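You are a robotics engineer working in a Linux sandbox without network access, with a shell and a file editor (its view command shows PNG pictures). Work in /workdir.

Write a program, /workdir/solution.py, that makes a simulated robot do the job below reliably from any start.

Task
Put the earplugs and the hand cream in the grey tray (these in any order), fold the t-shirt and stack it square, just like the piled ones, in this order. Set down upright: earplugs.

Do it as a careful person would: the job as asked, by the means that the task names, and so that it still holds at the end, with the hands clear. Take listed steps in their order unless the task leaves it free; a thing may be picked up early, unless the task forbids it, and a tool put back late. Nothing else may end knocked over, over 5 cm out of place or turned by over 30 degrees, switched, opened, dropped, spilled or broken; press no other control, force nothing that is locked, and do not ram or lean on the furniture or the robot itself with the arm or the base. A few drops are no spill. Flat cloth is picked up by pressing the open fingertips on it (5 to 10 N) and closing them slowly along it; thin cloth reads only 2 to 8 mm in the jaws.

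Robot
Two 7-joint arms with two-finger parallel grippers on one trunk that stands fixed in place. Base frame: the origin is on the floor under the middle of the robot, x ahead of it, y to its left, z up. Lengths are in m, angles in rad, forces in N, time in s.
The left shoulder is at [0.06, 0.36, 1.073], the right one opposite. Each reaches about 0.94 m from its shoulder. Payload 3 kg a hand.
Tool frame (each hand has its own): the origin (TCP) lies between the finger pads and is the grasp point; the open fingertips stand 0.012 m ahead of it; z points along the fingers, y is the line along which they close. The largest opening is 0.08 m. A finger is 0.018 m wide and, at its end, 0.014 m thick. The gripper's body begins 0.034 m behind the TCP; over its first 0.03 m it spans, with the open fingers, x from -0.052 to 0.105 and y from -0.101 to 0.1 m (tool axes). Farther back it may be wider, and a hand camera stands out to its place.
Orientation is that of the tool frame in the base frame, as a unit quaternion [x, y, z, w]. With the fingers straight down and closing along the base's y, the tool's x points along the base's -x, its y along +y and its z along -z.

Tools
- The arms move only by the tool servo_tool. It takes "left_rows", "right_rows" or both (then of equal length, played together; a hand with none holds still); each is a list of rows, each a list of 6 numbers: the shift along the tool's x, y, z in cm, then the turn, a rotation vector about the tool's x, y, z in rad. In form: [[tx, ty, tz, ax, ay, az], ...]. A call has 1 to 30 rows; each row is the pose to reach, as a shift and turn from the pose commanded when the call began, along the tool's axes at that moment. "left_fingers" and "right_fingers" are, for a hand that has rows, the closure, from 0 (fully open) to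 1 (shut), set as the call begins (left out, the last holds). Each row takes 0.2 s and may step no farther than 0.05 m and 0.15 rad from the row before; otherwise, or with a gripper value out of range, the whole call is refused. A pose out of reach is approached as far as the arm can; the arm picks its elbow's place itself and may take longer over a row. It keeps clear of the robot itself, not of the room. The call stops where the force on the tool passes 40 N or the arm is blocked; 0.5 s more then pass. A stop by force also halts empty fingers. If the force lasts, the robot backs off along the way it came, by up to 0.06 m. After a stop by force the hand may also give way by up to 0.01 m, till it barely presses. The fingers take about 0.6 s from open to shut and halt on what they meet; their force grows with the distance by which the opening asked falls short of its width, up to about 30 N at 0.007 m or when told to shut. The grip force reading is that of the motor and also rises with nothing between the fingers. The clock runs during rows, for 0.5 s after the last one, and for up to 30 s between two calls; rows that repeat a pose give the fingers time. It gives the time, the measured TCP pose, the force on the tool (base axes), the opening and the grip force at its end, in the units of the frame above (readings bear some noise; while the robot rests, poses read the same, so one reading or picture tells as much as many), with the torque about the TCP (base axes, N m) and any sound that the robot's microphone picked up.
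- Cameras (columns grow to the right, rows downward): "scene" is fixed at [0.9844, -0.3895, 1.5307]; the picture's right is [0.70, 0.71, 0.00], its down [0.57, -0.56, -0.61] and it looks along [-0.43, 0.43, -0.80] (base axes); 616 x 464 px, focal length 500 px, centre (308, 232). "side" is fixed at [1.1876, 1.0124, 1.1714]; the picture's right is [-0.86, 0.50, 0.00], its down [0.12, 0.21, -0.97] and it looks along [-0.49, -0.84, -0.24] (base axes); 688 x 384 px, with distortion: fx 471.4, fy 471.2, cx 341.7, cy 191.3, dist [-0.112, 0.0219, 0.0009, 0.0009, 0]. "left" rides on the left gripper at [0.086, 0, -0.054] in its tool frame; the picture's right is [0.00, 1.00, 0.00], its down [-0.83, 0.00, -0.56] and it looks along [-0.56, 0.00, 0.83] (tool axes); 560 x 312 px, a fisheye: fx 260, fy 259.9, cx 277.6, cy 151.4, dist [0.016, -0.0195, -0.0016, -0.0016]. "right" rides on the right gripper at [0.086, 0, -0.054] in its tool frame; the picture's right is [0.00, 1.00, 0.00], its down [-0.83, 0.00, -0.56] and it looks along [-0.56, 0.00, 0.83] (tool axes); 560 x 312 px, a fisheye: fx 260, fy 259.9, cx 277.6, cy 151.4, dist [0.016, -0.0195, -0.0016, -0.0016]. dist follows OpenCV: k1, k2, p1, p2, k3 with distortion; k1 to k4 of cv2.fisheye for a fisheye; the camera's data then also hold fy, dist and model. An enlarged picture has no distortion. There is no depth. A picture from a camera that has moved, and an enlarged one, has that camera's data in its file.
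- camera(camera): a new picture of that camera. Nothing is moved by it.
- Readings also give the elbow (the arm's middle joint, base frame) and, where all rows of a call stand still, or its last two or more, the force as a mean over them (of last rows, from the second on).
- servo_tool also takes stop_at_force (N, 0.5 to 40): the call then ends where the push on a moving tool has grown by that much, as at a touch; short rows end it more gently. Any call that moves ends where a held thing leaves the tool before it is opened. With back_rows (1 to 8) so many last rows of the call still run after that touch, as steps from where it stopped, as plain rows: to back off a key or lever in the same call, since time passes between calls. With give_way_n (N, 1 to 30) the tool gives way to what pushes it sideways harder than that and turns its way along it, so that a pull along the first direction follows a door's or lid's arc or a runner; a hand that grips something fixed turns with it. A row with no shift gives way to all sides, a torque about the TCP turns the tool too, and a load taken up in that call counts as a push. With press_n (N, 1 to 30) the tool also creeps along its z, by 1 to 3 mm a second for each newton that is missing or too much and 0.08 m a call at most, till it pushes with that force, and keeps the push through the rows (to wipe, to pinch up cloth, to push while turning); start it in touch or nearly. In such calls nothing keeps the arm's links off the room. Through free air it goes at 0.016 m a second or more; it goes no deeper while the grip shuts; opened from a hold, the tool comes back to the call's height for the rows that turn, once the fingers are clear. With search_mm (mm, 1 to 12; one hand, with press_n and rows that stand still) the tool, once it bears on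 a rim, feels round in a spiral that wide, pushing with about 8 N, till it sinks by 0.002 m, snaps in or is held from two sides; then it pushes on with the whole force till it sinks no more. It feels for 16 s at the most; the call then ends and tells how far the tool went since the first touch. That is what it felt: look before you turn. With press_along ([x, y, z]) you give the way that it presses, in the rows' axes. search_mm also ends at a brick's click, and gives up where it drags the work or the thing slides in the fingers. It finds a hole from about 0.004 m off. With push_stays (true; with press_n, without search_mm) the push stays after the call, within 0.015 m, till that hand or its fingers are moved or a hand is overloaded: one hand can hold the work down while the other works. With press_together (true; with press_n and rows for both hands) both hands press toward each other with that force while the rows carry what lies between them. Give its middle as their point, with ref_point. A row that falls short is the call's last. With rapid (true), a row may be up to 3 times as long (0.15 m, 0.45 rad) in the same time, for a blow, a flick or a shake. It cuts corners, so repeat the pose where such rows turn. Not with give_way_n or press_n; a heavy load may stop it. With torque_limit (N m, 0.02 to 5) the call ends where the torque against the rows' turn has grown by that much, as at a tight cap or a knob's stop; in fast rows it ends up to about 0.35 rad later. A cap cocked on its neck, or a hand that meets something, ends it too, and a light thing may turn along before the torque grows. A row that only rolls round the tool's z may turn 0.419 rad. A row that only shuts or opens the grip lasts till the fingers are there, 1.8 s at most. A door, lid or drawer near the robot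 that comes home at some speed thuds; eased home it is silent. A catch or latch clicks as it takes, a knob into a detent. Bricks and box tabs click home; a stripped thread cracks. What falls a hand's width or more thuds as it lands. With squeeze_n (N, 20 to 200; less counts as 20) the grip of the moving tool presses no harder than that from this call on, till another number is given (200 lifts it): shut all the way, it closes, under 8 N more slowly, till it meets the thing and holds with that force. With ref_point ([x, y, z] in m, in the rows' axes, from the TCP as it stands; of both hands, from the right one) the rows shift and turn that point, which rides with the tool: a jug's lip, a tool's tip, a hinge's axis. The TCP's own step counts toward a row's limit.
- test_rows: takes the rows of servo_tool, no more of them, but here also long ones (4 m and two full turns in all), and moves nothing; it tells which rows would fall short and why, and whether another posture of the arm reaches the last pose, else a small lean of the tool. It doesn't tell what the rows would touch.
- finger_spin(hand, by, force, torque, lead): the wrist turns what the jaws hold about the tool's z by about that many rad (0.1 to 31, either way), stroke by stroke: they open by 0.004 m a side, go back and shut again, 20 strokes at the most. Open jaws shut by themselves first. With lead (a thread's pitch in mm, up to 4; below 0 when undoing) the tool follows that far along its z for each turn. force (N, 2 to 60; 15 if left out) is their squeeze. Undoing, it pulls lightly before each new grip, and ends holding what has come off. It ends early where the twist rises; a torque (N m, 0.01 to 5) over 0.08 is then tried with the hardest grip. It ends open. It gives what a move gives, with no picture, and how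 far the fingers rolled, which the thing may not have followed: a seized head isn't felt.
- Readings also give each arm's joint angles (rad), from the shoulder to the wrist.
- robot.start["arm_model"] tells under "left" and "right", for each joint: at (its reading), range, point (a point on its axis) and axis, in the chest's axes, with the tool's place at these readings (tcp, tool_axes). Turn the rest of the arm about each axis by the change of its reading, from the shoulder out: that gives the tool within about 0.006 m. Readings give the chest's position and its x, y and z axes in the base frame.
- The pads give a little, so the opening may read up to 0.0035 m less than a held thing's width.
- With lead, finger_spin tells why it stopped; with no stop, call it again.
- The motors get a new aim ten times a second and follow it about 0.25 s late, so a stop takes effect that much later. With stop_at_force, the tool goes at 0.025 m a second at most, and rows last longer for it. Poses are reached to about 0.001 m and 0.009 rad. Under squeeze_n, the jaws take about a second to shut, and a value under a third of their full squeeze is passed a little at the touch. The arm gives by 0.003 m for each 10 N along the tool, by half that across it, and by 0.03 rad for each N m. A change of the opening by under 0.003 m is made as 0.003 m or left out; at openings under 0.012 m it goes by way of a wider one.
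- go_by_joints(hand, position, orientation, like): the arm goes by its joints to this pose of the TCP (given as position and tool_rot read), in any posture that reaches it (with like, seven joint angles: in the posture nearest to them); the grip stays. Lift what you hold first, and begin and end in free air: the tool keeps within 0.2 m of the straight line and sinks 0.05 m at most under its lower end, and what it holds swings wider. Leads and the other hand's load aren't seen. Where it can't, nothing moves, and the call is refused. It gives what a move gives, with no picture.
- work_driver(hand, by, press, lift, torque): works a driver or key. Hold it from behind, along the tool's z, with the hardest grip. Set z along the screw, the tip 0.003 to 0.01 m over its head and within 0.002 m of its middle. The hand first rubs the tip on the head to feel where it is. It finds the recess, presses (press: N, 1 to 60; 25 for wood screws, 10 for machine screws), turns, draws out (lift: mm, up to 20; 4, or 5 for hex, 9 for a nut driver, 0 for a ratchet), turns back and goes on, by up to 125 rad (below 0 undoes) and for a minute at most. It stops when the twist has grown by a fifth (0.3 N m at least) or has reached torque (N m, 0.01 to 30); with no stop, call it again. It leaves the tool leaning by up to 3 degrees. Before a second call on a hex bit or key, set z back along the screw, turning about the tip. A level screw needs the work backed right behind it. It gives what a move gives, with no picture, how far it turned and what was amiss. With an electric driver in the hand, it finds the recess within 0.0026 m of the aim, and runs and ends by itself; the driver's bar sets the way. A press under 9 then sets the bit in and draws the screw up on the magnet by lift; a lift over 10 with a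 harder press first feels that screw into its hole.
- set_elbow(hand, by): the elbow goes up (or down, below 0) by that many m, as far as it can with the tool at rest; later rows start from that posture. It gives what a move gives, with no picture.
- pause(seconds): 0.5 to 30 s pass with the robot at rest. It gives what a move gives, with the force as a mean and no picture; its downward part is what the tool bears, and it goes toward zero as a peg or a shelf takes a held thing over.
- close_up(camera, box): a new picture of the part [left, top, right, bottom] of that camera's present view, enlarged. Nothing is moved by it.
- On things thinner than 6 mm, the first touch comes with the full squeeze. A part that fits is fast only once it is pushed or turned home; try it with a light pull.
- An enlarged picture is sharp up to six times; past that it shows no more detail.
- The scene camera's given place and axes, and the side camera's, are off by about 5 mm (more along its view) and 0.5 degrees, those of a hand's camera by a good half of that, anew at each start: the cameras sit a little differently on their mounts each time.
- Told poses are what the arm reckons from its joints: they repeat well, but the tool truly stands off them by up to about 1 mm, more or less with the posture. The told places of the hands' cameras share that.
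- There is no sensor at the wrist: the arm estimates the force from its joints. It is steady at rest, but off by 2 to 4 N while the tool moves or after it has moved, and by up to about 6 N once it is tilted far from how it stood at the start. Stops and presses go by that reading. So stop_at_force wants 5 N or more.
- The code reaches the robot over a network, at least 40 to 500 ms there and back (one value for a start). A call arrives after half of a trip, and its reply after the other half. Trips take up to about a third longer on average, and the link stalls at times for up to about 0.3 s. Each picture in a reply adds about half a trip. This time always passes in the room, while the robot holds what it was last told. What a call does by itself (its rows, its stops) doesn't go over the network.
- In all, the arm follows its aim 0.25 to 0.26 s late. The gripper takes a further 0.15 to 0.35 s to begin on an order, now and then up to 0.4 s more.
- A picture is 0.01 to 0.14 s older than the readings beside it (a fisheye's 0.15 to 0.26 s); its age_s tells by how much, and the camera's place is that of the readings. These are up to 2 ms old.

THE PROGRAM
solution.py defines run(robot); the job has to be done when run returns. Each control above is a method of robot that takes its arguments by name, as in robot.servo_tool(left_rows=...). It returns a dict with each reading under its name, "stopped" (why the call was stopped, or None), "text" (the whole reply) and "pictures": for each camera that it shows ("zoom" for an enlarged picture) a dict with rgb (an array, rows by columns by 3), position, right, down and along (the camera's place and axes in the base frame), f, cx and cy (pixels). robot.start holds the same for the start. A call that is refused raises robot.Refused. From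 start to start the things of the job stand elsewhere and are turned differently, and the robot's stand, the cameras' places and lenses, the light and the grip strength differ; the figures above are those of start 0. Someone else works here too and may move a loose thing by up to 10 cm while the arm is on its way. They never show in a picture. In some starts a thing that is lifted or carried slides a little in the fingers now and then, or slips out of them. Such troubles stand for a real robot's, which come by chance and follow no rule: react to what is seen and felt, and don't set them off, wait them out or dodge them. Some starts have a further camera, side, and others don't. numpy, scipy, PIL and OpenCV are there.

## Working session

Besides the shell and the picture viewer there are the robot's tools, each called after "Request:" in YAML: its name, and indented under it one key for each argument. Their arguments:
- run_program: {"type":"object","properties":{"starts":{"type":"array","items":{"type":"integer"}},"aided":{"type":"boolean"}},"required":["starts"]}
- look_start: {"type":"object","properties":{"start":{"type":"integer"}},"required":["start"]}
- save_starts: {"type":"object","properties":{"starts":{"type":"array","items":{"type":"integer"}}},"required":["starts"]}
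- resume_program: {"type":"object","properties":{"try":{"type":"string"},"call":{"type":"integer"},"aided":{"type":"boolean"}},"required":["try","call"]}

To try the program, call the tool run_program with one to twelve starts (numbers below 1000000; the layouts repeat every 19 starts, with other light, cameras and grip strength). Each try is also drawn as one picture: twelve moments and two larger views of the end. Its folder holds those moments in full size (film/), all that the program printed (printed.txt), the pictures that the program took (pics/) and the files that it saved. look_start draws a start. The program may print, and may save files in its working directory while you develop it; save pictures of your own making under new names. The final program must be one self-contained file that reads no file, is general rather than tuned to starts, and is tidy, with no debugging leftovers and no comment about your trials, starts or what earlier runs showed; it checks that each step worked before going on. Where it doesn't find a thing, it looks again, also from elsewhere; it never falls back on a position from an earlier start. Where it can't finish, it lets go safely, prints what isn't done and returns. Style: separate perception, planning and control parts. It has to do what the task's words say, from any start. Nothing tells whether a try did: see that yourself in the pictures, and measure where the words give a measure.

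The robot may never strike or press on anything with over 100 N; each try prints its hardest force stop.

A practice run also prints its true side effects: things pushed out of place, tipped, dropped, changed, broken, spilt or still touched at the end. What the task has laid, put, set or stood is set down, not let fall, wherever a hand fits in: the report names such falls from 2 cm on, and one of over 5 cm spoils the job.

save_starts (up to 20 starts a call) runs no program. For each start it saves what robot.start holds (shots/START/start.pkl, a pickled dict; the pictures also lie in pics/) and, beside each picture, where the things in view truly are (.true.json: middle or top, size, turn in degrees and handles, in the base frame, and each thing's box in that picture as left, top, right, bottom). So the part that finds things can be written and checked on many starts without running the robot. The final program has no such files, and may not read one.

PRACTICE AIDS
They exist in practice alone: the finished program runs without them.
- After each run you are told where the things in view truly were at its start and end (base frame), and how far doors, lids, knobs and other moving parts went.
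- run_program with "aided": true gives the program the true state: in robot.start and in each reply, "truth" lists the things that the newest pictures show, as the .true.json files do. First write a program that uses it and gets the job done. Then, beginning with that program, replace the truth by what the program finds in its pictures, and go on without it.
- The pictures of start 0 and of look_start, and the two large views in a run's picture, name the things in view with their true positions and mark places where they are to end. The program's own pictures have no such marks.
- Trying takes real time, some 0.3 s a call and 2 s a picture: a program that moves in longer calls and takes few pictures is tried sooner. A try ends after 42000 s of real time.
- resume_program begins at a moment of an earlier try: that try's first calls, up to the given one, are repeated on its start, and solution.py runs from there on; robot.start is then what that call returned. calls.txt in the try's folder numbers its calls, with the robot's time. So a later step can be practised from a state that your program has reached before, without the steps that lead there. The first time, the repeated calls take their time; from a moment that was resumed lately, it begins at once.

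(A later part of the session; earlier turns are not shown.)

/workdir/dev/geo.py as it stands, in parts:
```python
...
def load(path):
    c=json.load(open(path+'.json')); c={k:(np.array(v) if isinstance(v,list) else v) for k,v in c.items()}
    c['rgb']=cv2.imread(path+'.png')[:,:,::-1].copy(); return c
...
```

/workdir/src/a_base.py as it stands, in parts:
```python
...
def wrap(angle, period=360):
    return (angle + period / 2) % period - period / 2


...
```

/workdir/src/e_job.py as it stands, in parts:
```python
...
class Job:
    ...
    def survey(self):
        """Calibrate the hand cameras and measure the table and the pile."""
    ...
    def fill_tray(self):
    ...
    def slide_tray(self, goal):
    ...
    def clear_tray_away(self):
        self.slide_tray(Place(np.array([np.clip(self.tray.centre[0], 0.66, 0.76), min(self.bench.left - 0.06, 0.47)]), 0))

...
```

```bash
cd /workdir && cat src/e_job.py
```

```text
# ------------------------------------------------------------------------------------- the job

HOLDS_CLOTH = 0.0015
SHOULDER_HALF_SPAN = 0.18
HEM_SETBACK = 0.05


class Job:
    """The steps of the job; each looks before it acts and checks what came of it."""

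    def __init__(self, robot):
        self.robot, self.arms = robot, Arms(robot)
        self.bench = Bench(ROUGH_BENCH_HEIGHT, None, None)
        self.mount_shift = {hand: np.zeros(3) for hand in HANDS}
        self.pile = self.pile_home = self.tray = self.tray_home = None
        self.pile_height = ROUGH_PILE_HEIGHT
        self.shirt_y = None

    # Looking

    def picture(self, hand):
        data = self.robot.camera(camera=hand)["pictures"][hand]
        return Picture(data, self.arms.opening(hand), self.bench.z, self.mount_shift[hand])

    def look_from(self, height, **spots):
        """Take the named hands, open, above these spots and get a picture from each."""
        self.arms.move({hand: reaching(hand, np.asarray(xy), self.bench.z + height, 0) for hand, xy in spots.items()},
                       openings={hand: FULL_OPENING for hand in spots})
        return [self.picture(hand) for hand in spots]

    def search(self, name, hand, around, find, height=0.42):
        """Look for a thing from above a spot and, if it does not show, from elsewhere."""
        for shift in ((0, 0), (0.05, -0.1), (-0.03, 0.1)):
            found = find(*self.look_from(height, **{hand: np.add(around, shift)}))
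            if found:
                return found
        raise Trouble(f"the {name} was not found")

    def see_tray(self):
        around = (0.58, 0.2) if self.tray is None else (0.58, self.tray.centre[1] - 0.03)
        self.tray = self.search("tray", "left", around, lambda picture: (
            self.tray and find_tray(picture, self.bench, self.tray) or find_tray(picture, self.bench)), 0.36)
        return self.tray

    def see_pile(self, expected):
        around = np.clip(expected.centre[0] - 0.14, 0.5, 0.64), max(expected.centre[1], -0.68)
        self.pile = self.search("pile", "right", around, lambda picture: follow_pile(
            picture, self.bench, self.pile._replace(place=expected), self.pile_height))
        return self.pile.place

    def see_shirt(self, y, height=0.36):
        """The shirt's outline, seen by both hands, and the two pictures."""
        pictures = self.look_from(height, left=(0.56, y + 0.17), right=(0.56, y - 0.17))
        outlines = cloth_outlines(pictures, self.bench, 0.004, pile=self.pile)
        if not outlines:
            raise Trouble("the shirt was not found")
        return outlines[0], pictures

    def survey(self):
        """Calibrate the hand cameras and measure the table and the pile."""
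        for x, height in ((0.6, 0.40), (0.56, 0.43), (0.62, 0.36)):
            pictures = self.look_from(height, left=(x, 0.25), right=(x, -0.55))
            shifts = [find_mount_shift(picture, self.arms.pose(hand)) for hand, picture in zip(HANDS, pictures)]
            if all(shift is not None for shift in shifts):
                break
        self.mount_shift.update({hand: shift for hand, shift in zip(HANDS, shifts) if shift is not None})
        self.bench = self.search("table", "left", (0.53, 0.25), lambda picture: find_bench([picture], self.bench.z))
        bare = find_bare_spot([self.picture("left")], self.bench)
        self.arms.move({"left": pose(bare, self.bench.z + 0.1)}, openings={"left": 0.02})
        if not self.arms.move({"left": pose(bare, self.bench.z + 0.025)}, stop_at_force=6):
            self.arms.touch_down(["left"], 5)
        self.bench = self.bench._replace(z=self.arms.pose("left").point[2] - FINGERTIP)
        self.arms.rise(["left"], 0.12)
        self.pile = self.search("pile", "right", (0.62, -0.58), lambda picture: find_pile(picture, self.bench), 0.46)
        self.pile_home = self.pile.place

    # Jars and tray

    def see_jars(self):
        """Each jar's centre and whether it is upright, and the picture that shows them."""
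        def find(picture):
            jars = {jar: find_jar(picture, self.bench, jar) for jar in JARS}
            tray = find_tray(picture, self.bench)
            return (jars, tray, picture) if tray and all(jars.values()) else None

        jars, self.tray, picture = self.search("tray or a jar", "left", (0.56, 0.17), find, 0.38)
        return jars, picture

    def fill_tray(self):
        for _ in range(8):
            jars, picture = self.see_jars()
            self.tray_home = self.tray_home or self.tray
            waiting = [jar for jar in JARS if not lies_in_tray(jar, jars[jar][0], self.tray)]
            if not waiting:
                if not all(upright for _, upright in jars.values()):
                    raise Trouble("a jar does not stand upright")
                return
            jar = waiting[0]
            others = [jars[other][0] + other.radius * unit(np.arange(0, 360, 30)) for other in JARS if other != jar]
            cloth = cloth_outlines([picture], self.bench, 0.01)
            obstacles = np.vstack([*others, *cloth, evenly(np.repeat(rectangle(self.tray, TRAY_LENGTH, TRAY_WIDTH), 5, 0))])
            try:
                self.set_in_tray(jar, self.pick_jar(jar, jars[jar][0], obstacles), np.vstack(others))
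            except Trouble as trouble:
                print(f"Trying the {jar.name} again: {trouble}")
                self.let_go()
        raise Trouble("the jars did not get into the tray")

    def pick_jar(self, jar, centre, obstacles):
        """Take a jar, checking on the way that it is still there. Tells the grasp's tilt."""
        arms, z = self.arms, self.bench.z + jar.grip
        plan = plan_jar_grasp(jar, centre, self.tray, obstacles, self.bench)
        if plan is None:
            raise Trouble("it is out of reach")
        for gap in (0.12, 0.055):
            arms.move({"left": pose(centre, z + gap, *plan)}, openings={"left": FULL_OPENING})
            seen = find_jar(self.picture("left"), self.bench, jar)
            if not seen or distance(seen[0], centre) > 0.012:
                raise Trouble("it is no longer where it was")
            centre = seen[0]
        arms.move({"left": pose(centre, z + 0.035, *plan)})
        if arms.move({"left": pose(centre, z, *plan)}, step=0.01, stop_at_force=8) and arms.pose("left").point[2] > z + 0.008:
            raise Trouble("the fingers met something")
        arms.set_fingers(["left"], 0, squeeze_n=25)
        if abs(arms.opening("left") - 2 * jar.radius) > 0.008:
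            raise Trouble("the grasp missed")
        return plan[1]

    def set_in_tray(self, jar, tilt, others):
        """Carry the jar low to its slot, look at the tray once more and set the jar down."""
        arms, z = self.arms, self.bench.z + jar.grip
        start, (slot, yaw) = arms.pose("left"), tray_slot(jar, self.tray)
        in_the_way = distance(np.linspace(start.point[:2], slot, 20)[:, None], others).min() < 0.06
        lift = 0.06 if in_the_way and jar.height < max(other.height for other in JARS) else 0.042
        arms.move({"left": raised(start, lift)}, {"left": pose(slot, z + lift, yaw, tilt)}, step=0.035)
        tray = find_tray(self.picture("left"), self.bench, self.tray)
        if tray is None or distance(tray.centre, self.tray.centre) > 0.012:
            arms.rise(["left"], 0.2)
            tray = find_tray(self.picture("left"), self.bench) or self.tray
        slot, yaw = tray_slot(jar, tray)
        arms.move({"left": pose(slot, z + lift, yaw, tilt)}, {"left": pose(slot, z + 0.033, yaw, tilt)})
        self.set_down(z)
        arms.release(["left"], arms.opening("left") + 0.012, (0, 0, 0.1))

    def set_down(self, z):
        """Lower the left hand toward a height until what it holds stands on something."""
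        for force in (5, 9):
            here = self.arms.pose("left")
            self.arms.move({"left": raised(here, z - here.point[2])}, step=0.005, stop_at_force=force)
            if self.arms.pose("left").point[2] < z + 0.009:
                return

    def slide_tray(self, goal):
        arms = self.arms
        for attempt in range(4):
            tray = self.see_tray()
            if distance(tray.centre, goal.centre) < 0.015 and abs(tray.angle - goal.angle) < 10:
                return
            if attempt == 3:
                break
            hold = tray_hold(tray, self.bench)
            arms.move({"left": raised(hold, 0.09)}, {"left": raised(hold, 0.025)}, openings={"left": 0.03})
            arms.move({"left": hold}, step=0.01, stop_at_force=8)
            if arms.pose("left").point[2] < hold.point[2] + 0.006:
                arms.set_fingers(["left"], 0, squeeze_n=20)
                target = tray_hold(goal, self.bench)
                arms.move({"left": raised(target, arms.pose("left").point[2] - target.point[2])}, step=0.02)
                self.tray = goal
            arms.release(["left"], 0.025, (0, 0, 0.1))
        raise Trouble("the tray could not be slid")

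    def clear_tray_away(self):
        self.slide_tray(Place(np.array([np.clip(self.tray.centre[0], 0.66, 0.76), min(self.bench.left - 0.06, 0.47)]), 0))

    # Pile

    def slide_pile(self, goal, within, degrees, left_limit=np.inf):
        place = self.see_pile(self.pile.place)
        for _ in range(5):
            if distance(place.centre, goal.centre) < within and abs(wrap(place.angle - goal.angle)) < degrees:
                return
            aim = goal._replace(angle=place.angle + wrap(goal.angle - place.angle))
            if abs(aim.angle - place.angle) < degrees * 0.7:
                aim = goal._replace(angle=place.angle)
            self.pile_height = self.arms.drag("right", plan_drag(self.pile, aim, self.bench, left_limit),
                                              self.bench.z + self.pile_height) - self.bench.z
            place = self.see_pile(aim)
        raise Trouble("the pile could not be slid")

    # Shirt

    def check_hold(self, hands=HANDS, least=HOLDS_CLOTH):
        for hand in hands:
            if self.arms.opening(hand) < least:
                raise Trouble(f"the {hand} hand does not hold the cloth")

    def pinch(self, targets, deeper, least=HOLDS_CLOTH, **options):
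        """Pinch the cloth; a hand that gets none tries again farther in from the edge."""
        for _ in range(3):
            self.arms.pinch(targets, **options)
            targets = {hand: shifted(target, np.append(0.01 * deeper[hand], 0))
                       for hand, target in targets.items() if self.arms.opening(hand) < least}
            if not targets:
                return
            self.arms.release(list(targets), 0.04, (0, 0, 0.04))
        raise Trouble("the cloth could not be pinched")

    def lane(self):
        """The middle of the free stretch of table between the pile and the tray."""
        pile_edge = rectangle(*self.pile)[:, 1].max()
        return np.clip((pile_edge + self.tray.centre[1] - TRAY_WIDTH / 2) / 2, -0.01, 0.03)

    def see_cuffs(self):
        def find_roughly(picture):
            outlines = cloth_outlines([picture], self.bench, 0.006, pile=self.pile)
            return outlines and find_cuffs(outlines[0])

        def find_closely(picture):
            outlines = cloth_outlines([picture], self.bench, 0.006, Grid.around(middle, 0.2, 0.001), self.pile)
            return outlines and find_cuffs(outlines[0])

        rough = self.search("shirt's cuffs", "right", (0.56, self.pile.place.centre[1] + 0.42), find_roughly, 0.3)
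        middle = (rough[0].point + rough[1].point) / 2
        return self.search("shirt's cuffs", "right", middle - [0.04, 0], find_closely, 0.2)

    def spread(self):
        """Lift the shirt by its cuffs and lay it down with its hem toward the robot."""
        arms, z, front, y = self.arms, self.bench.z, self.bench.front, self.lane()
        left, right = self.see_cuffs()
        way = min(left, right, key=lambda corner: corner.point[0]).inward
        at_left, at_right = spot(Place(left.point, way), 0.039, 0.014), spot(Place(right.point, way), 0.012, 0.012)
        arms.move({"left": pose(at_left + [-0.07, 0.33], z + 0.21, way - 47, 12)}, openings={"left": 0.04})
        self.pinch({"right": pose(at_right, z, way - 27)}, {"right": unit(way + 45)}, thickness=0.008)
        arms.move({"right": pose(at_right + [0.008, -0.052], z + 0.11, way - 27, 30, 80)})
        self.pinch({"left": pose(at_left, z, way - 47, 12)}, {"left": unit(way)})
        arms.move({"left": pose((0.62, at_left[1] + 0.13), z + 0.26, -35, 30), "right": pose((0.66, at_right[1] - 0.07), z + 0.26, 10, 30)},
                  {"left": pose((0.62, y + 0.18), z + 0.51, -25, 45), "right": pose((0.62, y - 0.34), z + 0.51, 0, 45)},
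                  {"left": pose((0.56, y + 0.35), z + 0.66, -15, 55), "right": pose((0.56, y - 0.35), z + 0.66, -5, 55)})
        self.check_hold()
        path = ((3, front - 0.05, 0.59, 0.35, 45), (5, front - 0.05, 0.36, 0.35, 30), (8, 0.84, 0.24, 0.35, 30),
                (3, 0.89, 0.33, 0.35, 40), (6, 0.87, 0.07, 0.30, 22))
        arms.move(*(Swing(rows, "even", abreast(x, y, z + height, half_span, tilt, (None, None)))
                    for rows, x, height, half_span, tilt in path))
        self.check_hold()
        arms.release(HANDS, 0.06)

    def take_edge(self, place, points):
        """Pinch two points of an edge that faces the robot and lift the shirt clear of the table."""
        self.pinch({hand: pose(point, self.bench.z, place.angle + yaw) for hand, point, yaw in zip(HANDS, points, (-90, 90))},
                   {hand: unit(place.angle) for hand in HANDS})
        return distance(*(self.arms.pose(hand).point for hand in HANDS)) / 2 + 0.003

    def swing(self, y, half_span, *path):
        """Carry the cloth between both hands through (rows, pace, x, height, tilt)."""
        self.arms.move(*(Swing(rows, pace, abreast(x, y, self.bench.z + height, half_span, tilt))
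                         for rows, pace, x, height, tilt in path))
        self.check_hold()

    def turn_over(self, hem, length):
        """Lift the shirt by its hem and lay it down, other side up, with its collar toward the robot."""
        y, clear = self.lane(), self.bench.front - 0.06
        half_span = self.take_edge(hem, spot(hem, 0.03, np.array([1, -1]) * (length / 2 - 0.015)))
        self.swing(y, half_span, (7, "start", 0.62, 0.36, 10), (7, "stop", 0.58, 0.72, 40))
        self.swing(y, half_span, (3, "soft", clear, 0.68, 35), (6, "soft", clear, 0.31, 10), (10, "soft", 0.86, 0.45, 40),
                   (2, "even", 0.86, 0.45, 40), (10, "soft", 0.86, 0.06, 15))
        self.arms.release(HANDS, 0.05)

    def fold_in_half(self, collar, outline):
        """Lift the shirt by its shoulders, lay its lower half down and the upper half back over it."""
        y, clear, hem_goal = self.shirt_y, self.bench.front - 0.06, self.bench.front + HEM_SETBACK + 0.003
        sides = np.array([1, -1]) * SHOULDER_HALF_SPAN
        inset = 0.034 + np.nanmedian([extent(outline, collar, side)[0] for side in sides])
        half_span = self.take_edge(collar, spot(collar, inset, sides))
        drag_height = 0.455
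        for attempt in range(3):
            self.swing(y, half_span, (7, "start", 0.62, 0.36, 10), (7, "stop", 0.58, 0.70, 40))
            self.swing(y, half_span, (3, "soft", clear, 0.66, 35), (5, "soft", clear, 0.34, 10), (9, "soft", 0.87, drag_height, 40),
                       (4, "soft", 0.895, 0.28, 35), (7, "soft", 0.70, 0.16, 0))
            hem = find_laid_hem([self.picture(hand) for hand in HANDS], self.bench, y)
            note("hem", hem, "inset", inset)
            if -0.025 < hem - hem_goal < 0.02 or attempt == 2:
                break
            drag_height += (hem_goal - hem) / 1.8
        x = hem - HEM_SETBACK + inset - 0.017
        self.swing(y, half_span, (5, "soft", x, 0.05, 0), (2, "even", x, 0.028, 0))
        self.arms.release(HANDS, 0.045)
        return Place(np.array([hem - HEM_SETBACK, y]), 0)

    def fold_onto_pile(self, collar, length):
        """Lift the halved shirt along its left crease and lay it on the pile with both sides under."""
        arms, z, pile = self.arms, self.bench.z, self.pile
        far, near = spot(collar, np.array([length - 0.025, 0.072]), pile.width / 2)
        lean = next((tilt for tilt in range(12, 40, 2)
                     if stretch("left", pose(far, z + 0.016, -180, tilt, 0)) < FULL_STRETCH), 40)
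        arms.move(Swing(8, "start", {"left": pose((0.68, 0.25), z + 0.26, -100, 5, -20), "right": pose((0.55, -0.15), z + 0.36, 10, 5, 30)}),
                  Swing(7, "stop", {"left": pose(far, z + 0.12, -180, lean, 0), "right": pose(near - [0.03, 0.13], z + 0.16, 25, 15)}),
                  openings={hand: 0.05 for hand in HANDS})
        self.pinch({"left": pose(far, z, -180, lean, 0), "right": pose(near, z, 25, 15)},
                   {"left": -unit(collar.angle), "right": unit(collar.angle)}, least=0.0036, opening=0.05, thickness=0.008, force=9)
        span = arms.pose("left").point - arms.pose("right").point
        half_span, angle = np.linalg.norm(span) / 2 + 0.004, pile.place.angle + 180
        arms.move(Swing(5, "soft", in_line((far + near) / 2 - [0, 0.02], heading(span), z + 0.12, half_span, 12)),
                  Swing(8, "start", in_line(np.array([0.70, 0.06]), 30, z + 0.36, half_span, 20)),
                  Swing(9, "stop", in_line(np.array([0.62, -0.12]), 85, z + 0.64, half_span, 35)))
        self.check_hold()
        middle = 0.009 - length / 2 + distance(spot(collar, length, pile.width / 2), (far + near) / 2)

        def over_pile(inward, height, tilt):
            return in_line(spot(pile.place, middle, inward - pile.width / 2), angle, z + self.pile_height + height, half_span, tilt)

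        arms.move(Swing(9, "soft", over_pile(0.02, 0.56, 30)), Swing(4, "even", over_pile(0.02, 0.56, 30)))
        arms.move(Swing(12, "soft", over_pile(0.27, 0.26, 20)))
        arms.move(Swing(12, "soft", over_pile(0.018, 0.04, 0)))
        self.check_hold()
        arms.release(HANDS, 0.04, np.append(0.02 * unit(angle + 30), 0.08))
        self.pile_height += 0.022
        arms.move(Swing(9, "soft", {"left": pose((0.5, 0.2), z + 0.36), "right": pose((0.52, pile.place.centre[1]), z + 0.41)}),
                  openings={hand: FULL_OPENING for hand in HANDS})

    def smooth(self):
        """Stroke the far corner of the fold outward, where the cloth tends to curl."""
        place, z = self.pile.place, self.bench.z + self.pile_height + FINGERTIP
        start, end = (pose(spot(place, *at), z, place.angle + 180) for at in ((-0.085, 0.07), (-0.19, 0.08)))
        self.arms.move({"right": raised(start, 0.09)}, {"right": start}, openings={"right": 0.056})
        self.arms.move({"right": end}, step=0.015)
        self.arms.rise(["right"], 0.09)

    def halve_shirt(self):
        """Get the shirt folded in half. Tells the collar's place and the folded length."""
        self.shirt_y = 0.045
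        self.spread()
        outline, _ = self.see_shirt(self.lane())
        hem = find_hem(outline)
        note("hem edge", hem)
        if not hem:
            raise Trouble("the hem was not found")
        self.turn_over(*hem)
        outline, _ = self.see_shirt(self.lane())
        collar = find_collar(outline)
        note("collar", collar)
        if not collar:
            raise Trouble("the collar was not found")
        expected = self.fold_in_half(collar, outline)
        return self.see_half(expected)

    def see_half(self, expected):
        outline, pictures = self.see_shirt(self.shirt_y)
        collar = find_collar(outline)
        note("half", expected, collar, find_print(pictures, outline, self.bench.z + 0.01))
        if not collar or distance(collar.centre, expected.centre) > 0.03:
            collar = expected
        ends = [extent(outline, collar, across)[1] for across in (0.13, -0.13)]
        collar = collar._replace(angle=collar.angle - np.degrees((ends[0] - ends[1]) / 0.26) / 2)
        note("ends", ends)
        self.shirt_edge = outline[:, 1].min()
        return collar, extent(outline, collar, self.pile.width / 2)[1]

    def stack_shirt(self):
        self.clear_tray_away()
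        collar, length = self.halve_shirt()
        self.slide_pile(Place(np.array([self.bench.front + 0.095, -0.43]), -68), 0.015, 7, self.shirt_edge)
        self.fold_onto_pile(collar, length)
        self.smooth()

    def put_back(self):
        self.slide_pile(self.pile_home, 0.028, 14)
        self.slide_tray(self.tray_home)

    def let_go(self):
        """Put down what the hands hold and take them clear."""
        arms = self.arms
        if 0.02 < arms.opening("left") < 0.06 and arms.reading["left_grip_force"] > 5:
            self.set_down(self.bench.z + 0.022)
        arms.set_fingers(HANDS, FULL_OPENING)
        arms.rise([hand for hand in HANDS if arms.pose(hand).point[2] < self.bench.z + 0.15] or ["left"], 0.1)


def note(*values):
    print(*values)


def run(robot):
    job = Job(robot)
    job.survey()
    job.fill_tray()
    job.stack_shirt()
    job.put_back()
```

```bash
cd /workdir && cat dev/mock.py dev/see.py && cat dev/mm.py dev/om.py && sed -n 1,80p dev/lib0.py && ls runs | tail -20
```

```text
"""Kinematic dry run: follows rows with a numeric IK, flags reach, row limits and low gripper bodies."""
import numpy as np, pickle, sys, runpy
from caps import spheres,gap
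from scipy.spatial.transform import Rotation as Rot
class Refused(Exception): pass
class Kin:
    def __init__(s,m):
        s.at=np.array(m['at']); s.pt=np.array(m['point'])+[0,0,1.073]; s.ax=np.array(m['axis']); s.ax/=np.linalg.norm(s.ax,axis=1)[:,None]
        s.tcp=np.array(m['tcp'])+[0,0,1.073]; s.R=np.array(m['tool_axes']).T; s.rng=np.array(m['range'])
    def fk(s,q):
        R=np.eye(3); t=np.zeros(3); P=[]; A=[]
        for i in range(7):
            P.append(R@s.pt[i]+t); A.append(R@s.ax[i])
            Q=Rot.from_rotvec(s.ax[i]*(q[i]-s.at[i])).as_matrix()
            t=R@(s.pt[i]-Q@s.pt[i])+t; R=R@Q
        p=R@s.tcp+t; P=np.array(P); A=np.array(A)
        return p,R@s.R,np.vstack([np.cross(A,p-P).T,A.T]),P
    def ik(s,q,p,R):
        q=q.copy()
        for it in range(60):
            a,B,J,_=s.fk(q); e=np.r_[p-a,0.3*Rot.from_matrix(R@B.T).as_rotvec()]; J=J*np.r_[1,1,1,.3,.3,.3][:,None]
            if np.abs(e).max()<2e-4 and it>5: break
            if it<5:
                nv=np.linalg.svd(J)[2][-1]; mid=s.rng.mean(1); g=(q-mid)/(s.rng[:,1]-s.rng[:,0])**2*np.r_[3,1,8,1,1,1,1]; q=q-nv*np.clip(nv@g,-0.02,0.02)
            for _ in range(3):
                dq=J.T@np.linalg.solve(J@J.T+1e-4*np.eye(6),e)
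                bad=((q+dq<s.rng[:,0])|(q+dq>s.rng[:,1]))&(np.abs(J).sum(0)>0)
                if not bad.any(): break
                J=J*~bad
            q=np.clip(q+dq*min(1,0.3/max(np.abs(dq).max(),1e-9)),s.rng[:,0],s.rng[:,1])
        a,B,_,_=s.fk(q)
        return q,np.linalg.norm(p-a),Rot.from_matrix(R@B.T).magnitude()
BODY=np.array([[x,y,z] for x,ys in((-0.03,(-.1,.1)),(0.03,(-.1,.1)),(-0.052,(-.02,.02)),(0.105,(-.02,.02))) for y in ys for z in(-0.034,-0.064)])
class Mock:
    Refused=Refused
    def __init__(s,start=3,poses=None,truth=None,verbose=True):
        s.start=pickle.load(open(f'/workdir/shots/{start}/start.pkl','rb')); s.truth=truth; s.t=0; s.n=0; s.verbose=verbose
        s.k={h:Kin(s.start['arm_model'][h]) for h in('left','right')}; s.q={h:s.k[h].at.copy() for h in s.k}
        s.pose={h:s.k[h].fk(s.q[h])[:2] for h in s.k}; s.open={h:0.08 for h in s.k}
        for h,(p,R) in (poses or {}).items():
            p0,R0=s.pose[h]; rv=Rot.from_matrix(R0.T@R).as_rotvec()
            for k in np.linspace(0,1,20): s.q[h]=s.k[h].ik(s.q[h],p0+(np.array(p)-p0)*k,R0@Rot.from_rotvec(rv*k).as_matrix())[0]
            s.pose[h]=(np.array(p,float),R)
        s.start=dict(s.start,**{k:v for k,v in s.reply().items() if k!='pictures'}); s.pics=s.start['pictures']
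    def reply(s):
        r={'stopped':None,'text':'time_s','time_s':round(s.t,1),'pictures':{},'truth':s.truth}
        for h,(p,R) in s.pose.items():
            r.update({h+'_position':list(np.round(p,4)),h+'_tool_rot':list(Rot.from_matrix(R).as_quat()),h+'_ft_force':[0,0,0],h+'_opening':s.open[h],h+'_grip_force':30,h+'_joint angles':list(np.round(s.q[h],3))})
        return r
    def servo_tool(s,**a):
        s.n+=1; k=3 if a.get('rapid') else 1; n=max(len(a.get(h+'_rows',[])) for h in s.k); base=dict(s.pose); warn={}; best=9
        assert 1<=n<=30
        for i in range(n):
            for h in s.k:
                if h+'_rows' not in a: continue
                r=np.array(a[h+'_rows'][i]); p0,R0=base[h]; p=p0+R0@r[:3]/100; R=R0@Rot.from_rotvec(r[3:]).as_matrix()
                d=np.linalg.norm(p-s.pose[h][0]); an=Rot.from_matrix(s.pose[h][1].T@R).magnitude()
                if d>0.05*k or an>0.15*k: raise Refused(f'call {s.n} {h} row {i+1} step {d:.3f} {an:.3f}')
                q,e,ea=s.k[h].ik(s.q[h],p,R)
                if e>0.002 or ea>0.01: warn[h+' short']=f'row {i+1} {np.round(p,3)} by {e:.3f} {ea:.3f} q={np.round(q,2)}'
                elif np.abs(q-s.q[h]).max()>0.42: warn[h+' fast']=f'row {i+1} dq={np.round(q-s.q[h],2)}'
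                elif np.minimum(q-s.k[h].rng[:,0],s.k[h].rng[:,1]-q).min()<0.05: warn[h+' limit']=f'row {i+1} q={np.round(q,2)}'
                B=p+BODY@R.T; B=B[B[:,0]>0.54]
                if len(B) and B[:,2].min()<0.755: warn[h+' low']=f'row {i+1} {np.round(B[B[:,2].argmin()],3)}'
                s.q[h]=q; s.pose[h]=(p,R)
            g=gap(*[spheres(s.k[h],s.q[h]) for h in s.k])
            if g[0]<min(0.04,best): best=g[0]; warn['close']=f'row {i+1} {g[0]:.3f} {g[1:]}'
        for h in s.k:
            if h+'_fingers' in a: s.open[h]=max(0.08*(1-a[h+'_fingers']),0.0035)
        s.t+=0.2*n+0.7
        for w,v in warn.items(): print(f'MOCK call {s.n}: {w}: {v}')
        return s.reply()
    def camera(s,camera): return dict(s.reply(),pictures={camera:s.pics[camera]})
    def close_up(s,camera,box): return dict(s.reply(),pictures={'zoom':s.pics[camera]})
    def pause(s,seconds): s.t+=seconds; return s.reply()
import sys,json,glob,os,time; sys.path.insert(0,'/workdir/dev')
import geo
for f in ('a_base','b_see'): exec(compile(open(f'/workdir/src/{f}.py').read(),f,'exec'))
np.set_printoptions(precision=3,suppress=True,linewidth=160)
def P(path,opening=0.08): return Picture(geo.load(path),opening,0.74)
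def RP(run,s,n,opening=0.08): return P(sorted(glob.glob(f'/workdir/runs/{run}_start{s}/pics/{n}*.png'))[0][:-4],opening)
def truth(s):
    T={}
    for f in glob.glob(f'/workdir/shots/{s}/pics/*.true.json'):
        for t in json.load(open(f))['things']: T[t['name']]=t
    return T
ctr=lambda t:np.array(t.get('centre',t.get('top')))[:2]
import pickle
def SP(s,h):
    st=pickle.load(open(f'/workdir/shots/{s}/start.pkl','rb')); d=st['pictures'][h]; tool=Pose(np.array(st[h+'_position']),Rotation.from_quat(st[h+'_tool_rot']).as_matrix())
    sh=find_mount_shift(Picture(d,0.08,0.74),tool); return Picture(d,0.08,0.74,np.zeros(3) if sh is None else sh),sh
#!/usr/bin/env python3
# mm.py run starts(comma) glob [a:b] : one row per start
import sys,glob,cv2,numpy as np,os
W=int(os.environ.get('W',300)); rows=[]; C=int(os.environ.get('C',99))
for s in sys.argv[2].split(','):
    fs=[f for f in sorted(glob.glob(f'/workdir/runs/{sys.argv[1]}_start{s}/{sys.argv[3] if "/" in sys.argv[3] else "pics/*"+sys.argv[3]+"*"}.png')) if '/000_' not in f]
    if len(sys.argv)>4: fs=eval(f'fs[{sys.argv[4]}]') if ':' in sys.argv[4] else [fs[int(k)] for k in sys.argv[4].split(',') if int(k)<len(fs)]
    ims=[]
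    for f in fs:
        i=cv2.imread(f); i=cv2.resize(i,(W,int(i.shape[0]*W/i.shape[1])),interpolation=cv2.INTER_AREA if i.shape[1]>W else cv2.INTER_CUBIC)
        for col,t in(((0,0,0),3),((0,255,255),1)): cv2.putText(i,s+':'+os.path.basename(f)[:-4],(4,14),0,0.5,col,t)
        ims.append(i)
    rows+=[ims[k:k+C] for k in range(0,len(ims),C)]
n=max(map(len,rows)); out=[]
for r in rows:
    h=max(i.shape[0] for i in r); row=np.zeros((h,W*n,3),np.uint8)
    for j,i in enumerate(r): row[:i.shape[0],j*W:(j+1)*W]=i
    out.append(row)
cv2.imwrite('/workdir/v/m.png',np.vstack(out)); print(np.vstack(out).shape)
#!/usr/bin/env python3
# om.py RUN start:pic[,z] ... : grid of top-down views
import sys,os,glob; sys.path.insert(0,'/workdir/dev')
from geo import *
xr=eval(os.environ.get('X','0.48,1.08')); yr=eval(os.environ.get('Y','-0.45,0.5')); res=float(os.environ.get('R',0.002)); C=int(os.environ.get('C',4))
ims=[]
for a in sys.argv[2:]:
    s,p=a.split(':'); f=sorted(glob.glob(f'/workdir/runs/{sys.argv[1]}_start{s}/pics/{p.split(",")[0]}*.png'))[0]
    i=ortho(load(f[:-4]),z=float((p+',0.745').split(',')[1]),xr=xr,yr=yr,res=res)
    for col,t in(((0,0,0),3),((0,255,255),1)): cv2.putText(i,a,(40,30),0,0.5,col,t)
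    ims.append(i)
while len(ims)%C: ims.append(ims[0]*0)
cv2.imwrite('/workdir/v/o.png',np.vstack([np.hstack(ims[k:k+C]) for k in range(0,len(ims),C)]))
import numpy as np, cv2, time
from scipy.spatial.transform import Rotation as Rot, Slerp
TABLE=0.74
SH={'left':np.array([0.06,0.36,1.073]),'right':np.array([0.06,-0.36,1.073])}
DOWN=np.array([[-1.,0,0],[0,1,0],[0,0,-1]])
def rz(a): return Rot.from_euler('z',a).as_matrix()
def ori(yaw=0.,tilt=0.,toward=None):
    """yaw deg of the hand about the vertical; fingers lean by tilt deg toward azimuth `toward` (default: yaw)"""
    t=np.radians(yaw if toward is None else toward)
    ax=np.array([np.sin(t),-np.cos(t),0])
    return Rot.from_rotvec(ax*np.radians(tilt)).as_matrix()@rz(np.radians(yaw))@DOWN
def LOG(*a):
    with open('log.txt','a') as f: print(*a,file=f)
class Bot:
    def __init__(s,robot):
        s.r=robot; s.last=robot.start; s.cmd={}; s.n=0; s.tag=''
        for h in SH: s.sync(h)
    def meas(s,h): return np.array(s.last[h+'_position'],float),Rot.from_quat(s.last[h+'_tool_rot']).as_matrix()
    def sync(s,h): s.cmd[h]=s.meas(h)
    def log(s,tag,rep):
        s.n+=1; f=lambda v,n=3:','.join(f'{x:.{n}f}' for x in v)
        o=f"[{s.n}] {tag} t={rep.get('time_s')} w={time.time()%100000:.0f}"
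        for h in SH:
            if h+'_position' in rep: o+=f" | {h[0]} {f(rep[h+'_position'])} F{f(rep[h+'_ft_force'],0)} o{rep[h+'_opening']*1000:.1f} g{rep[h+'_grip_force']:.0f}"
        if rep.get('stopped'): o+=' STOP '+str(rep['stopped'])[:90]
        for t in rep.get('truth') or []:
            if 'neck' in t and tag.startswith('cam') and not s.tag.startswith(('cam','zoom')): o+=f"\n      T hem {f(t['own_corners'][0])} {f(t['own_corners'][1])} cuff {f(t['own_corners'][2])} {f(t['own_corners'][3])} neck {f(t['neck'])} top {t['top_z']} open {t['lies_open']}"
        s.tag=tag; LOG(o)
    def path(s,h,way,step=0.04,turn=0.12):
        p,R=s.cmd[h]; out=[]
        for q,Q in way:
            q=p if q is None else np.array(q,float); Q=R if Q is None else Q
            rv=Rot.from_matrix(R.T@Q).as_rotvec()
            n=max(1,int(np.ceil(max(np.linalg.norm(q-p)/step,np.linalg.norm(rv)/turn))))
            out+=[(p+(q-p)*k/n,R@Rot.from_rotvec(rv*k/n).as_matrix()) for k in range(1,n+1)]
            p,R=q,Q
        return out
    def play(s,tracks,fingers=None,tag='move',**kw):
        n=max(len(t) for t in tracks.values())
        tracks={h:t+[t[-1]]*(n-len(t)) for h,t in tracks.items()}
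        for i in range(0,n,30):
            a=dict(kw)
            for h,t in tracks.items():
                p,R=s.cmd[h]
                a[h+'_rows']=[[float(v) for v in np.r_[100*R.T@(q-p),Rot.from_matrix(R.T@Q).as_rotvec()]] for q,Q in t[i:i+30]]
                if fingers and h in fingers: a[h+'_fingers']=float(fingers[h])
            rep=s.r.servo_tool(**a); s.last=rep; s.log(tag,rep)
            for h,t in tracks.items():
                s.cmd[h]=t[i:i+30][-1]
                p,R=s.meas(h); e=np.linalg.norm(p-s.cmd[h][0]); ea=Rot.from_matrix(R.T@s.cmd[h][1]).magnitude()
                if rep['stopped'] or 'press_n' in kw or e>0.012 or ea>0.06:
                    if 'press_n' not in kw and not rep['stopped']: LOG(f'   {h} off by {e:.4f} {ea:.3f}', rep[h+'_joint angles'],rep['text'].split('chest axes')[-1].split('\n',1)[-1][:300])
                    if e>0.03 and not rep['stopped']: raise RuntimeError('fell short')
                    s.sync(h)
            if rep['stopped']: break
        return rep
    def go(s,h,*way,f=None,step=0.04,turn=0.12,**kw):
        return s.play({h:s.path(h,way,step,turn)},None if f is None else {h:f},**kw)
    def go2(s,*way,step=0.04,turn=0.12,fingers=None,**kw):
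        cur=dict(s.cmd); tr={h:[] for h in SH}
        for w in way:
            n=1; seg={}
            for h,(q,Q) in zip(('left','right'),w):
                p,R=cur[h]; q=p if q is None else np.array(q,float); Q=R if Q is None else Q
                rv=Rot.from_matrix(R.T@Q).as_rotvec(); seg[h]=(p,R,q,rv); cur[h]=(q,Q)
                n=max(n,int(np.ceil(max(np.linalg.norm(q-p)/step,np.linalg.norm(rv)/turn))))
            for h,(p,R,q,rv) in seg.items():
                tr[h]+=[(p+(q-p)*k/n,R@Rot.from_rotvec(rv*k/n).as_matrix()) for k in range(1,n+1)]
        return s.play(tr,fingers,**kw)
    def grip(s,h,f,n=3,**kw): return s.play({h:[s.cmd[h]]*n},{h:f},tag=f'grip{f}',**kw)
    def cam(s,c):
        rep=s.r.camera(camera=c); s.log('cam '+c,rep); return rep['pictures'][c]
    def zoom(s,c,box):
        rep=s.r.close_up(camera=c,box=[int(v) for v in box]); s.log('zoom '+c,rep); return rep['pictures']['zoom']
def thing(rep,name):
    return [t for t in rep['truth'] if t['name']==name and 'centre' in t][0]
def radial(h,p):
    d=np.array(p[:2])-SH[h][:2]; return np.degrees(np.arctan2(d[1],d[0]))
def pinch(b,h,p,R,opening=0.05,press=7,z0=0.80,tip=0.012):
    f=1-opening/0.08
018_start6
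019_start3
020_start3
021_start3
022_start10
022_start14
022_start18
022_start3
022_start6
022_start9
023_start0
023_start1
023_start3
023_start4
023_start5
023_start6
024_start6
025_start6
026_start6
027_start6
```

View /workdir/start0/pics/000_scene.png

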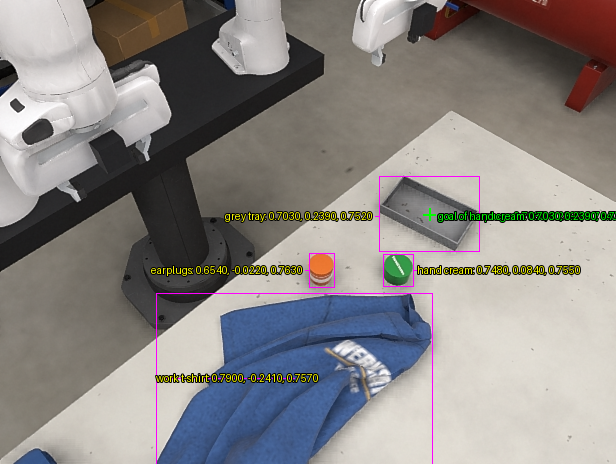

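```bash
cd /workdir && cat > dev/wrap.py <<'EOF'


# ---- DEV WRAPPER
import time as _time, traceback as _tb, sys as _sys, pickle as _pk, base64 as _b64


def LOG(*a):
    with open('log.txt', 'a') as f:
        print(*a, file=f)


def note(*a):
    with np.printoptions(precision=3, suppress=True, linewidth=200):
        LOG('   #', *[round(x, 4) if isinstance(x, float) else x for x in a])


_print = print
def print(*a, **k):
    _print(*a, **k)
    if 'file' not in k: LOG('   PRINT', *a)


class Spy:
    def __init__(s, robot, n=0):
        s.r, s.start, s.Refused, s.n, s.cpu = robot, robot.start, robot.Refused, n, _time.process_time()

    def __getattr__(s, name):
        def call(**a):
            cpu = _time.process_time() - s.cpu
            rep = getattr(s.r, name)(**a)
            s.n += 1
            fr, who = _sys._getframe(1), []
            while fr and len(who) < 3:
                if fr.f_code.co_name not in ('_servo', '<listcomp>', '<genexpr>', '<lambda>', '<dictcomp>', 'move', 'stay', 'picture', 'look_from', 'run'): who.append(fr.f_code.co_name)
                fr = fr.f_back
            f = lambda v, n=3: ','.join(f'{x:.{n}f}' for x in v)
            o = f"[{s.n}] {'<'.join(who)} {a.get('camera') or len(a.get('left_rows') or a.get('right_rows') or [])} t={rep.get('time_s')} w={_time.time() % 100000:.0f}" + (f' cpu={cpu:.1f}' if cpu > 0.5 else '')
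            for h in HANDS:
                if h + '_rows' in a: o += f" | {h[0]} {f(rep[h + '_position'])} F{f(rep[h + '_ft_force'], 0)} o{rep[h + '_opening'] * 1000:.1f} g{rep[h + '_grip_force']:.0f}"
            if rep.get('stopped'): o += ' STOP ' + str(rep['stopped'])[:90]
            if 'camera' in a:
                for t in rep.get('truth') or []:
                    if 'neck' in t: o += f"\n      T hem {f(t['own_corners'][0])} {f(t['own_corners'][1])} cuff {f(t['own_corners'][2])} {f(t['own_corners'][3])} neck {f(t['neck'])} top {t['top_z']}"
                    elif 'centre' in t and TRUTH and any(k in t['name'] for k in TRUTH): o += f"\n      T {t['name']} {f(t['centre'])} {t.get('turn_deg', t.get('turn'))}"
            LOG(o)
            s.cpu = _time.process_time()
            return rep
        return call


def keep(job, tag, **more):
    state = {k: v for k, v in vars(job).items() if k not in ('robot', 'arms')}
    LOG(f'STATE {tag} {job.robot.n} ' + repr(dict(state, **more)).replace('\n', ' ').replace('np.float64', '').replace('array(', 'np.array('))


def restore(job, state):
    vars(job).update(state)


TRUTH = ()
_final_run = run


def run(robot):
    try:
        dev(robot)
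    except Exception:
        LOG(_tb.format_exc())
        _print(_tb.format_exc()[-900:])
EOF
cat > build.sh <<'EOF'
#!/bin/bash
# build.sh [dev-file]
cd /workdir
if [ -z "$1" ]; then cat src/[a-e]_*.py > solution.py; else cat src/[a-e]_*.py dev/wrap.py dev/$1.py > solution.py; fi
python3 -m py_compile solution.py && wc -l solution.py
EOF
chmod +x build.sh
cat > dev/r_jars.py <<'EOF'
TRUTH = ('tray', 'earpl', 'cream')
def dev(robot):
    job = Job(Spy(robot))
    job.survey(); keep(job, 'survey')
    job.fill_tray(); keep(job, 'filled')
    job.clear_tray_away(); keep(job, 'away')
    job.slide_tray(job.tray_home)
EOF
./build.sh r_jars; python3 - <<'EOF'
import json
t=json.load(open('/workdir/shots/0/pics/000_scene.true.json'))
for x in t['things']: print({k:v for k,v in x.items() if k not in('box',)})
EOF
```

```text
1176 solution.py
{'name': 'earplugs', 'centre': [0.654, -0.022, 0.763], 'size': [0.045, 0.045, 0.047], 'yaw': -98.0, 'tilt': 0, 'foot_top_z': [0.74, 0.787]}
{'name': 'grey tray', 'top': [0.703, 0.239, 0.744], 'size': [0.088, 0.158], 'yaw': -80.0}
{'name': 'hand cream', 'centre': [0.748, 0.084, 0.755], 'size': [0.052, 0.052, 0.03], 'yaw': -23.0, 'tilt': 0, 'foot_top_z': [0.74, 0.77]}
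{'name': 'work t-shirt', 'centre': [0.79, -0.241, 0.757], 'corners': [[0.93, -0.44, 0.742], [0.865, 0.031, 0.749], [0.688, -0.045, 0.741], [0.742, -0.472, 0.749]], 'top_z': 0.814, 'own_corners': [[0.758, -0.388, 0.742], [0.78, -0.382, 0.741], [0.596, -0.181, 0.741], [0.687, -0.274, 0.746]], 'lies_open': 0.32, 'neck': [0.854, 0.012, 0.746]}
{'name': 'grey tray', 'centre': [0.703, 0.239, 0.752], 'size': [0.1, 0.17, 0.025], 'yaw': -80.0, 'tilt': 0, 'foot_top_z': [0.74, 0.765]}
```

Request:
run_program:
  starts: [0,3,8,9,13,4]
  aided: true

```text
start 0: the program ran to its end; ended at 94 s after 67 calls; force stops 0; side effects: none; picture: runs/030_start0/film.png
truly, at the start (base frame, m): earplugs middle [0.654, -0.022, 0.763], turned -98.0 degrees; grey tray top [0.703, 0.239, 0.744], turned -80.0 degrees; hand cream middle [0.748, 0.084, 0.755], turned -23.0 degrees; work t-shirt middle [0.79, -0.241, 0.757], its own corners (two of the hem, then the upper outer ends) [[0.758, -0.388, 0.742], [0.78, -0.382, 0.741], [0.596, -0.181, 0.741], [0.687, -0.274, 0.746]], the middle of its top edge [0.854, 0.012, 0.746], 32% lying open; grey tray middle [0.703, 0.239, 0.752], turned -80.0 degrees
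truly, at the end (base frame, m): earplugs middle [0.743, 0.237, 0.767], turned -47.0 degrees; grey tray top [0.7, 0.234, 0.744], turned -80.0 degrees; hand cream middle [0.683, 0.238, 0.759], turned -30.0 degrees; work t-shirt middle [0.79, -0.241, 0.757], its own corners (two of the hem, then the upper outer ends) [[0.758, -0.388, 0.742], [0.78, -0.382, 0.741], [0.596, -0.181, 0.741], [0.687, -0.274, 0.746]], the middle of its top edge [0.854, 0.012, 0.746], 32% lying open; grey tray middle [0.7, 0.234, 0.752], turned -80.0 degrees

start 3: the program ran to its end; ended at 76 s after 61 calls; force stops 0; side effects: none; picture: runs/030_start3/film.png
truly, at the start (base frame, m): earplugs middle [0.603, -0.047, 0.763], turned -114.0 degrees; grey tray top [0.799, 0.187, 0.744], turned -117.0 degrees; hand cream middle [0.71, 0.01, 0.755], turned 18.0 degrees; work t-shirt middle [0.79, -0.291, 0.757], its own corners (two of the hem, then the upper outer ends) [[0.758, -0.438, 0.742], [0.78, -0.432, 0.741], [0.596, -0.231, 0.741], [0.687, -0.324, 0.746]], the middle of its top edge [0.854, -0.038, 0.746], 32% lying open; grey tray middle [0.799, 0.187, 0.752], turned -117.0 degrees
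truly, at the end (base frame, m): earplugs middle [0.854, 0.159, 0.765], turned -56.0 degrees; grey tray top [0.8, 0.186, 0.744], turned -117.0 degrees; hand cream middle [0.788, 0.198, 0.759], turned -24.0 degrees; work t-shirt middle [0.79, -0.291, 0.757], its own corners (two of the hem, then the upper outer ends) [[0.758, -0.438, 0.742], [0.78, -0.432, 0.741], [0.596, -0.231, 0.741], [0.687, -0.324, 0.746]], the middle of its top edge [0.854, -0.038, 0.746], 32% lying open; grey tray middle [0.8, 0.186, 0.752], turned -117.0 degrees
Trying the earplugs again: a move was stopped: stopped in row 5 (left hand): the held thing left the tool; the commanded pose is now the measured one
Traceback (most recent call last):
  File "solution.py", line 1166, in run
    dev(robot)
    ~~~^^^^^^^
  File "solution.py", line 1174, in dev
    job.fill_tray(); keep(job, 'filled')
    ~~~~~~~~~~~~~^^
  File "solution.py", line 809, in fill_tray
    raise Trouble("a jar does not stand upright")
<run_path>.Trouble: a jar does not stand upright

start 8: the program ran to its end; ended at 93 s after 70 calls; force stops 0; side effects: none; picture: runs/030_start8/film.png
truly, at the start (base frame, m): earplugs middle [0.728, 0.065, 0.763], turned 14.0 degrees; grey tray top [0.764, 0.245, 0.744], turned -97.0 degrees; hand cream middle [0.634, 0.041, 0.755], turned 178.0 degrees; work t-shirt middle [0.79, -0.241, 0.757], its own corners (two of the hem, then the upper outer ends) [[0.758, -0.388, 0.742], [0.78, -0.382, 0.741], [0.596, -0.181, 0.741], [0.687, -0.274, 0.746]], the middle of its top edge [0.854, 0.012, 0.746], 32% lying open; grey tray middle [0.764, 0.245, 0.752], turned -97.0 degrees
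truly, at the end (base frame, m): earplugs middle [0.806, 0.242, 0.767], turned 51.0 degrees; grey tray top [0.764, 0.245, 0.744], turned -97.0 degrees; hand cream middle [0.725, 0.261, 0.759], turned -176.0 degrees; work t-shirt middle [0.79, -0.241, 0.757], its own corners (two of the hem, then the upper outer ends) [[0.758, -0.388, 0.742], [0.78, -0.382, 0.741], [0.596, -0.181, 0.741], [0.687, -0.274, 0.746]], the middle of its top edge [0.854, 0.012, 0.746], 32% lying open; grey tray middle [0.764, 0.245, 0.752], turned -97.0 degrees
Traceback (most recent call last):
  File "solution.py", line 1166, in run
    dev(robot)
    ~~~^^^^^^^
  File "solution.py", line 1175, in dev
    job.clear_tray_away(); keep(job, 'away')
    ~~~~~~~~~~~~~~~~~~~^^
  File "solution.py", line 886, in clear_tray_away
    self.slide_tray(Place(np.array([np.clip(self.tray.centre[0], 0.66, 0.76), min(self.bench.left - 0.06, 0.47)]), 0))
    ~~~~~~~~~~~~~~~^^^^^^^^^^^^^^^^^^^^^^^^^^^^^^^^^^^^^^^^^^^^^^^^^^^^^^^^^^^^^^^^^^^^^^^^^^^^^^^^^^^^^^^^^^^^^^^^^^^
  File "solution.py", line 883, in slide_tray
    raise Trouble("the tray could not be slid")
<run_path>.Trouble: the tray could not be slid

start 9: the program ran to its end; ended at 98 s after 73 calls; force stops 0; side effects: none; picture: runs/030_start9/film.png
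truly, at the start (base frame, m): earplugs middle [0.639, -0.041, 0.763], turned 42.0 degrees; grey tray top [0.81, 0.223, 0.744], turned -118.0 degrees; hand cream middle [0.771, 0.092, 0.755], turned -168.0 degrees; work t-shirt middle [0.79, -0.291, 0.757], its own corners (two of the hem, then the upper outer ends) [[0.758, -0.438, 0.742], [0.78, -0.432, 0.741], [0.596, -0.231, 0.741], [0.687, -0.324, 0.746]], the middle of its top edge [0.854, -0.038, 0.746], 32% lying open
truly, at the end (base frame, m): earplugs middle [0.639, -0.041, 0.763], turned 42.0 degrees; grey tray top [0.81, 0.223, 0.744], turned -118.0 degrees; hand cream middle [0.795, 0.229, 0.759], turned -166.0 degrees; work t-shirt middle [0.79, -0.291, 0.757], its own corners (two of the hem, then the upper outer ends) [[0.758, -0.438, 0.742], [0.78, -0.432, 0.741], [0.596, -0.231, 0.741], [0.687, -0.324, 0.746]], the middle of its top edge [0.854, -0.038, 0.746], 32% lying open; grey tray middle [0.81, 0.223, 0.752], turned -118.0 degrees
Trying the earplugs again: it is no longer where it was
Trying the earplugs again: it is no longer where it was
Trying the earplugs again: it is no longer where it was
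Trying the earplugs again: it is no longer where it was
Trying the earplugs again: it is no longer where it was
Trying the earplugs again: it is no longer where it was
solution.py:281: RuntimeWarning: Mean of empty slice.
  if np.isfinite(colour[whole]).mean() < 0.8:
  ret = ret.dtype.type(ret / rcount)
solution.py:283: RuntimeWarning: Mean of empty slice.
  return centre, coloured[lid].mean() > 0.65 and (coloured & ~whole).sum() < 0.15 * whole.sum()
Trying the earplugs again: it is no longer where it was
Traceback (most recent call last):
  File "solution.py", line 1166, in run
    dev(robot)
    ~~~^^^^^^^
  File "solution.py", line 1174, in dev
    job.fill_tray(); keep(job, 'filled')
    ~~~~~~~~~~~~~^^
  File "solution.py", line 820, in fill_tray
    raise Trouble("the jars did not get into the tray")
<run_path>.Trouble: the jars did not get into the tray

start 13: the program ran to its end; ended at 113 s after 72 calls; force stops 0; side effects: none; picture: runs/030_start13/film.png
truly, at the start (base frame, m): earplugs middle [0.586, 0.101, 0.763], turned -82.0 degrees; grey tray top [0.814, 0.237, 0.744], turned -72.0 degrees; hand cream middle [0.797, 0.098, 0.755], turned 12.0 degrees; work t-shirt middle [0.79, -0.241, 0.757], its own corners (two of the hem, then the upper outer ends) [[0.758, -0.388, 0.742], [0.78, -0.382, 0.741], [0.596, -0.181, 0.741], [0.687, -0.274, 0.746]], the middle of its top edge [0.854, 0.012, 0.746], 32% lying open; grey tray middle [0.814, 0.237, 0.752], turned -72.0 degrees
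truly, at the end (base frame, m): earplugs middle [0.851, 0.247, 0.767], turned -79.0 degrees; grey tray top [0.812, 0.234, 0.744], turned -72.0 degrees; hand cream middle [0.796, 0.233, 0.759], turned 14.0 degrees; work t-shirt middle [0.79, -0.241, 0.757], its own corners (two of the hem, then the upper outer ends) [[0.758, -0.388, 0.742], [0.78, -0.382, 0.741], [0.596, -0.181, 0.741], [0.687, -0.274, 0.746]], the middle of its top edge [0.854, 0.012, 0.746], 32% lying open; grey tray middle [0.812, 0.234, 0.752], turned -72.0 degrees

start 4: the program ran to its end; ended at 101 s after 67 calls; force stops 0; side effects: none; picture: runs/030_start4/film.png
truly, at the start (base frame, m): earplugs middle [0.665, 0.151, 0.763], turned -108.0 degrees; grey tray top [0.677, 0.341, 0.744], turned -81.0 degrees; hand cream middle [0.786, 0.206, 0.755], turned -165.0 degrees; work t-shirt middle [0.79, -0.141, 0.757], its own corners (two of the hem, then the upper outer ends) [[0.758, -0.288, 0.742], [0.78, -0.282, 0.741], [0.596, -0.081, 0.741], [0.687, -0.174, 0.746]], the middle of its top edge [0.854, 0.112, 0.746], 32% lying open; grey tray middle [0.677, 0.341, 0.752], turned -81.0 degrees
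truly, at the end (base frame, m): earplugs middle [0.723, 0.344, 0.767], turned -115.0 degrees; grey tray top [0.676, 0.337, 0.744], turned -82.0 degrees; hand cream middle [0.66, 0.34, 0.759], turned -174.0 degrees; work t-shirt middle [0.79, -0.141, 0.757], its own corners (two of the hem, then the upper outer ends) [[0.758, -0.288, 0.742], [0.78, -0.282, 0.741], [0.596, -0.081, 0.741], [0.687, -0.174, 0.746]], the middle of its top edge [0.854, 0.112, 0.746], 32% lying open; grey tray middle [0.676, 0.337, 0.752], turned -82.0 degrees
```

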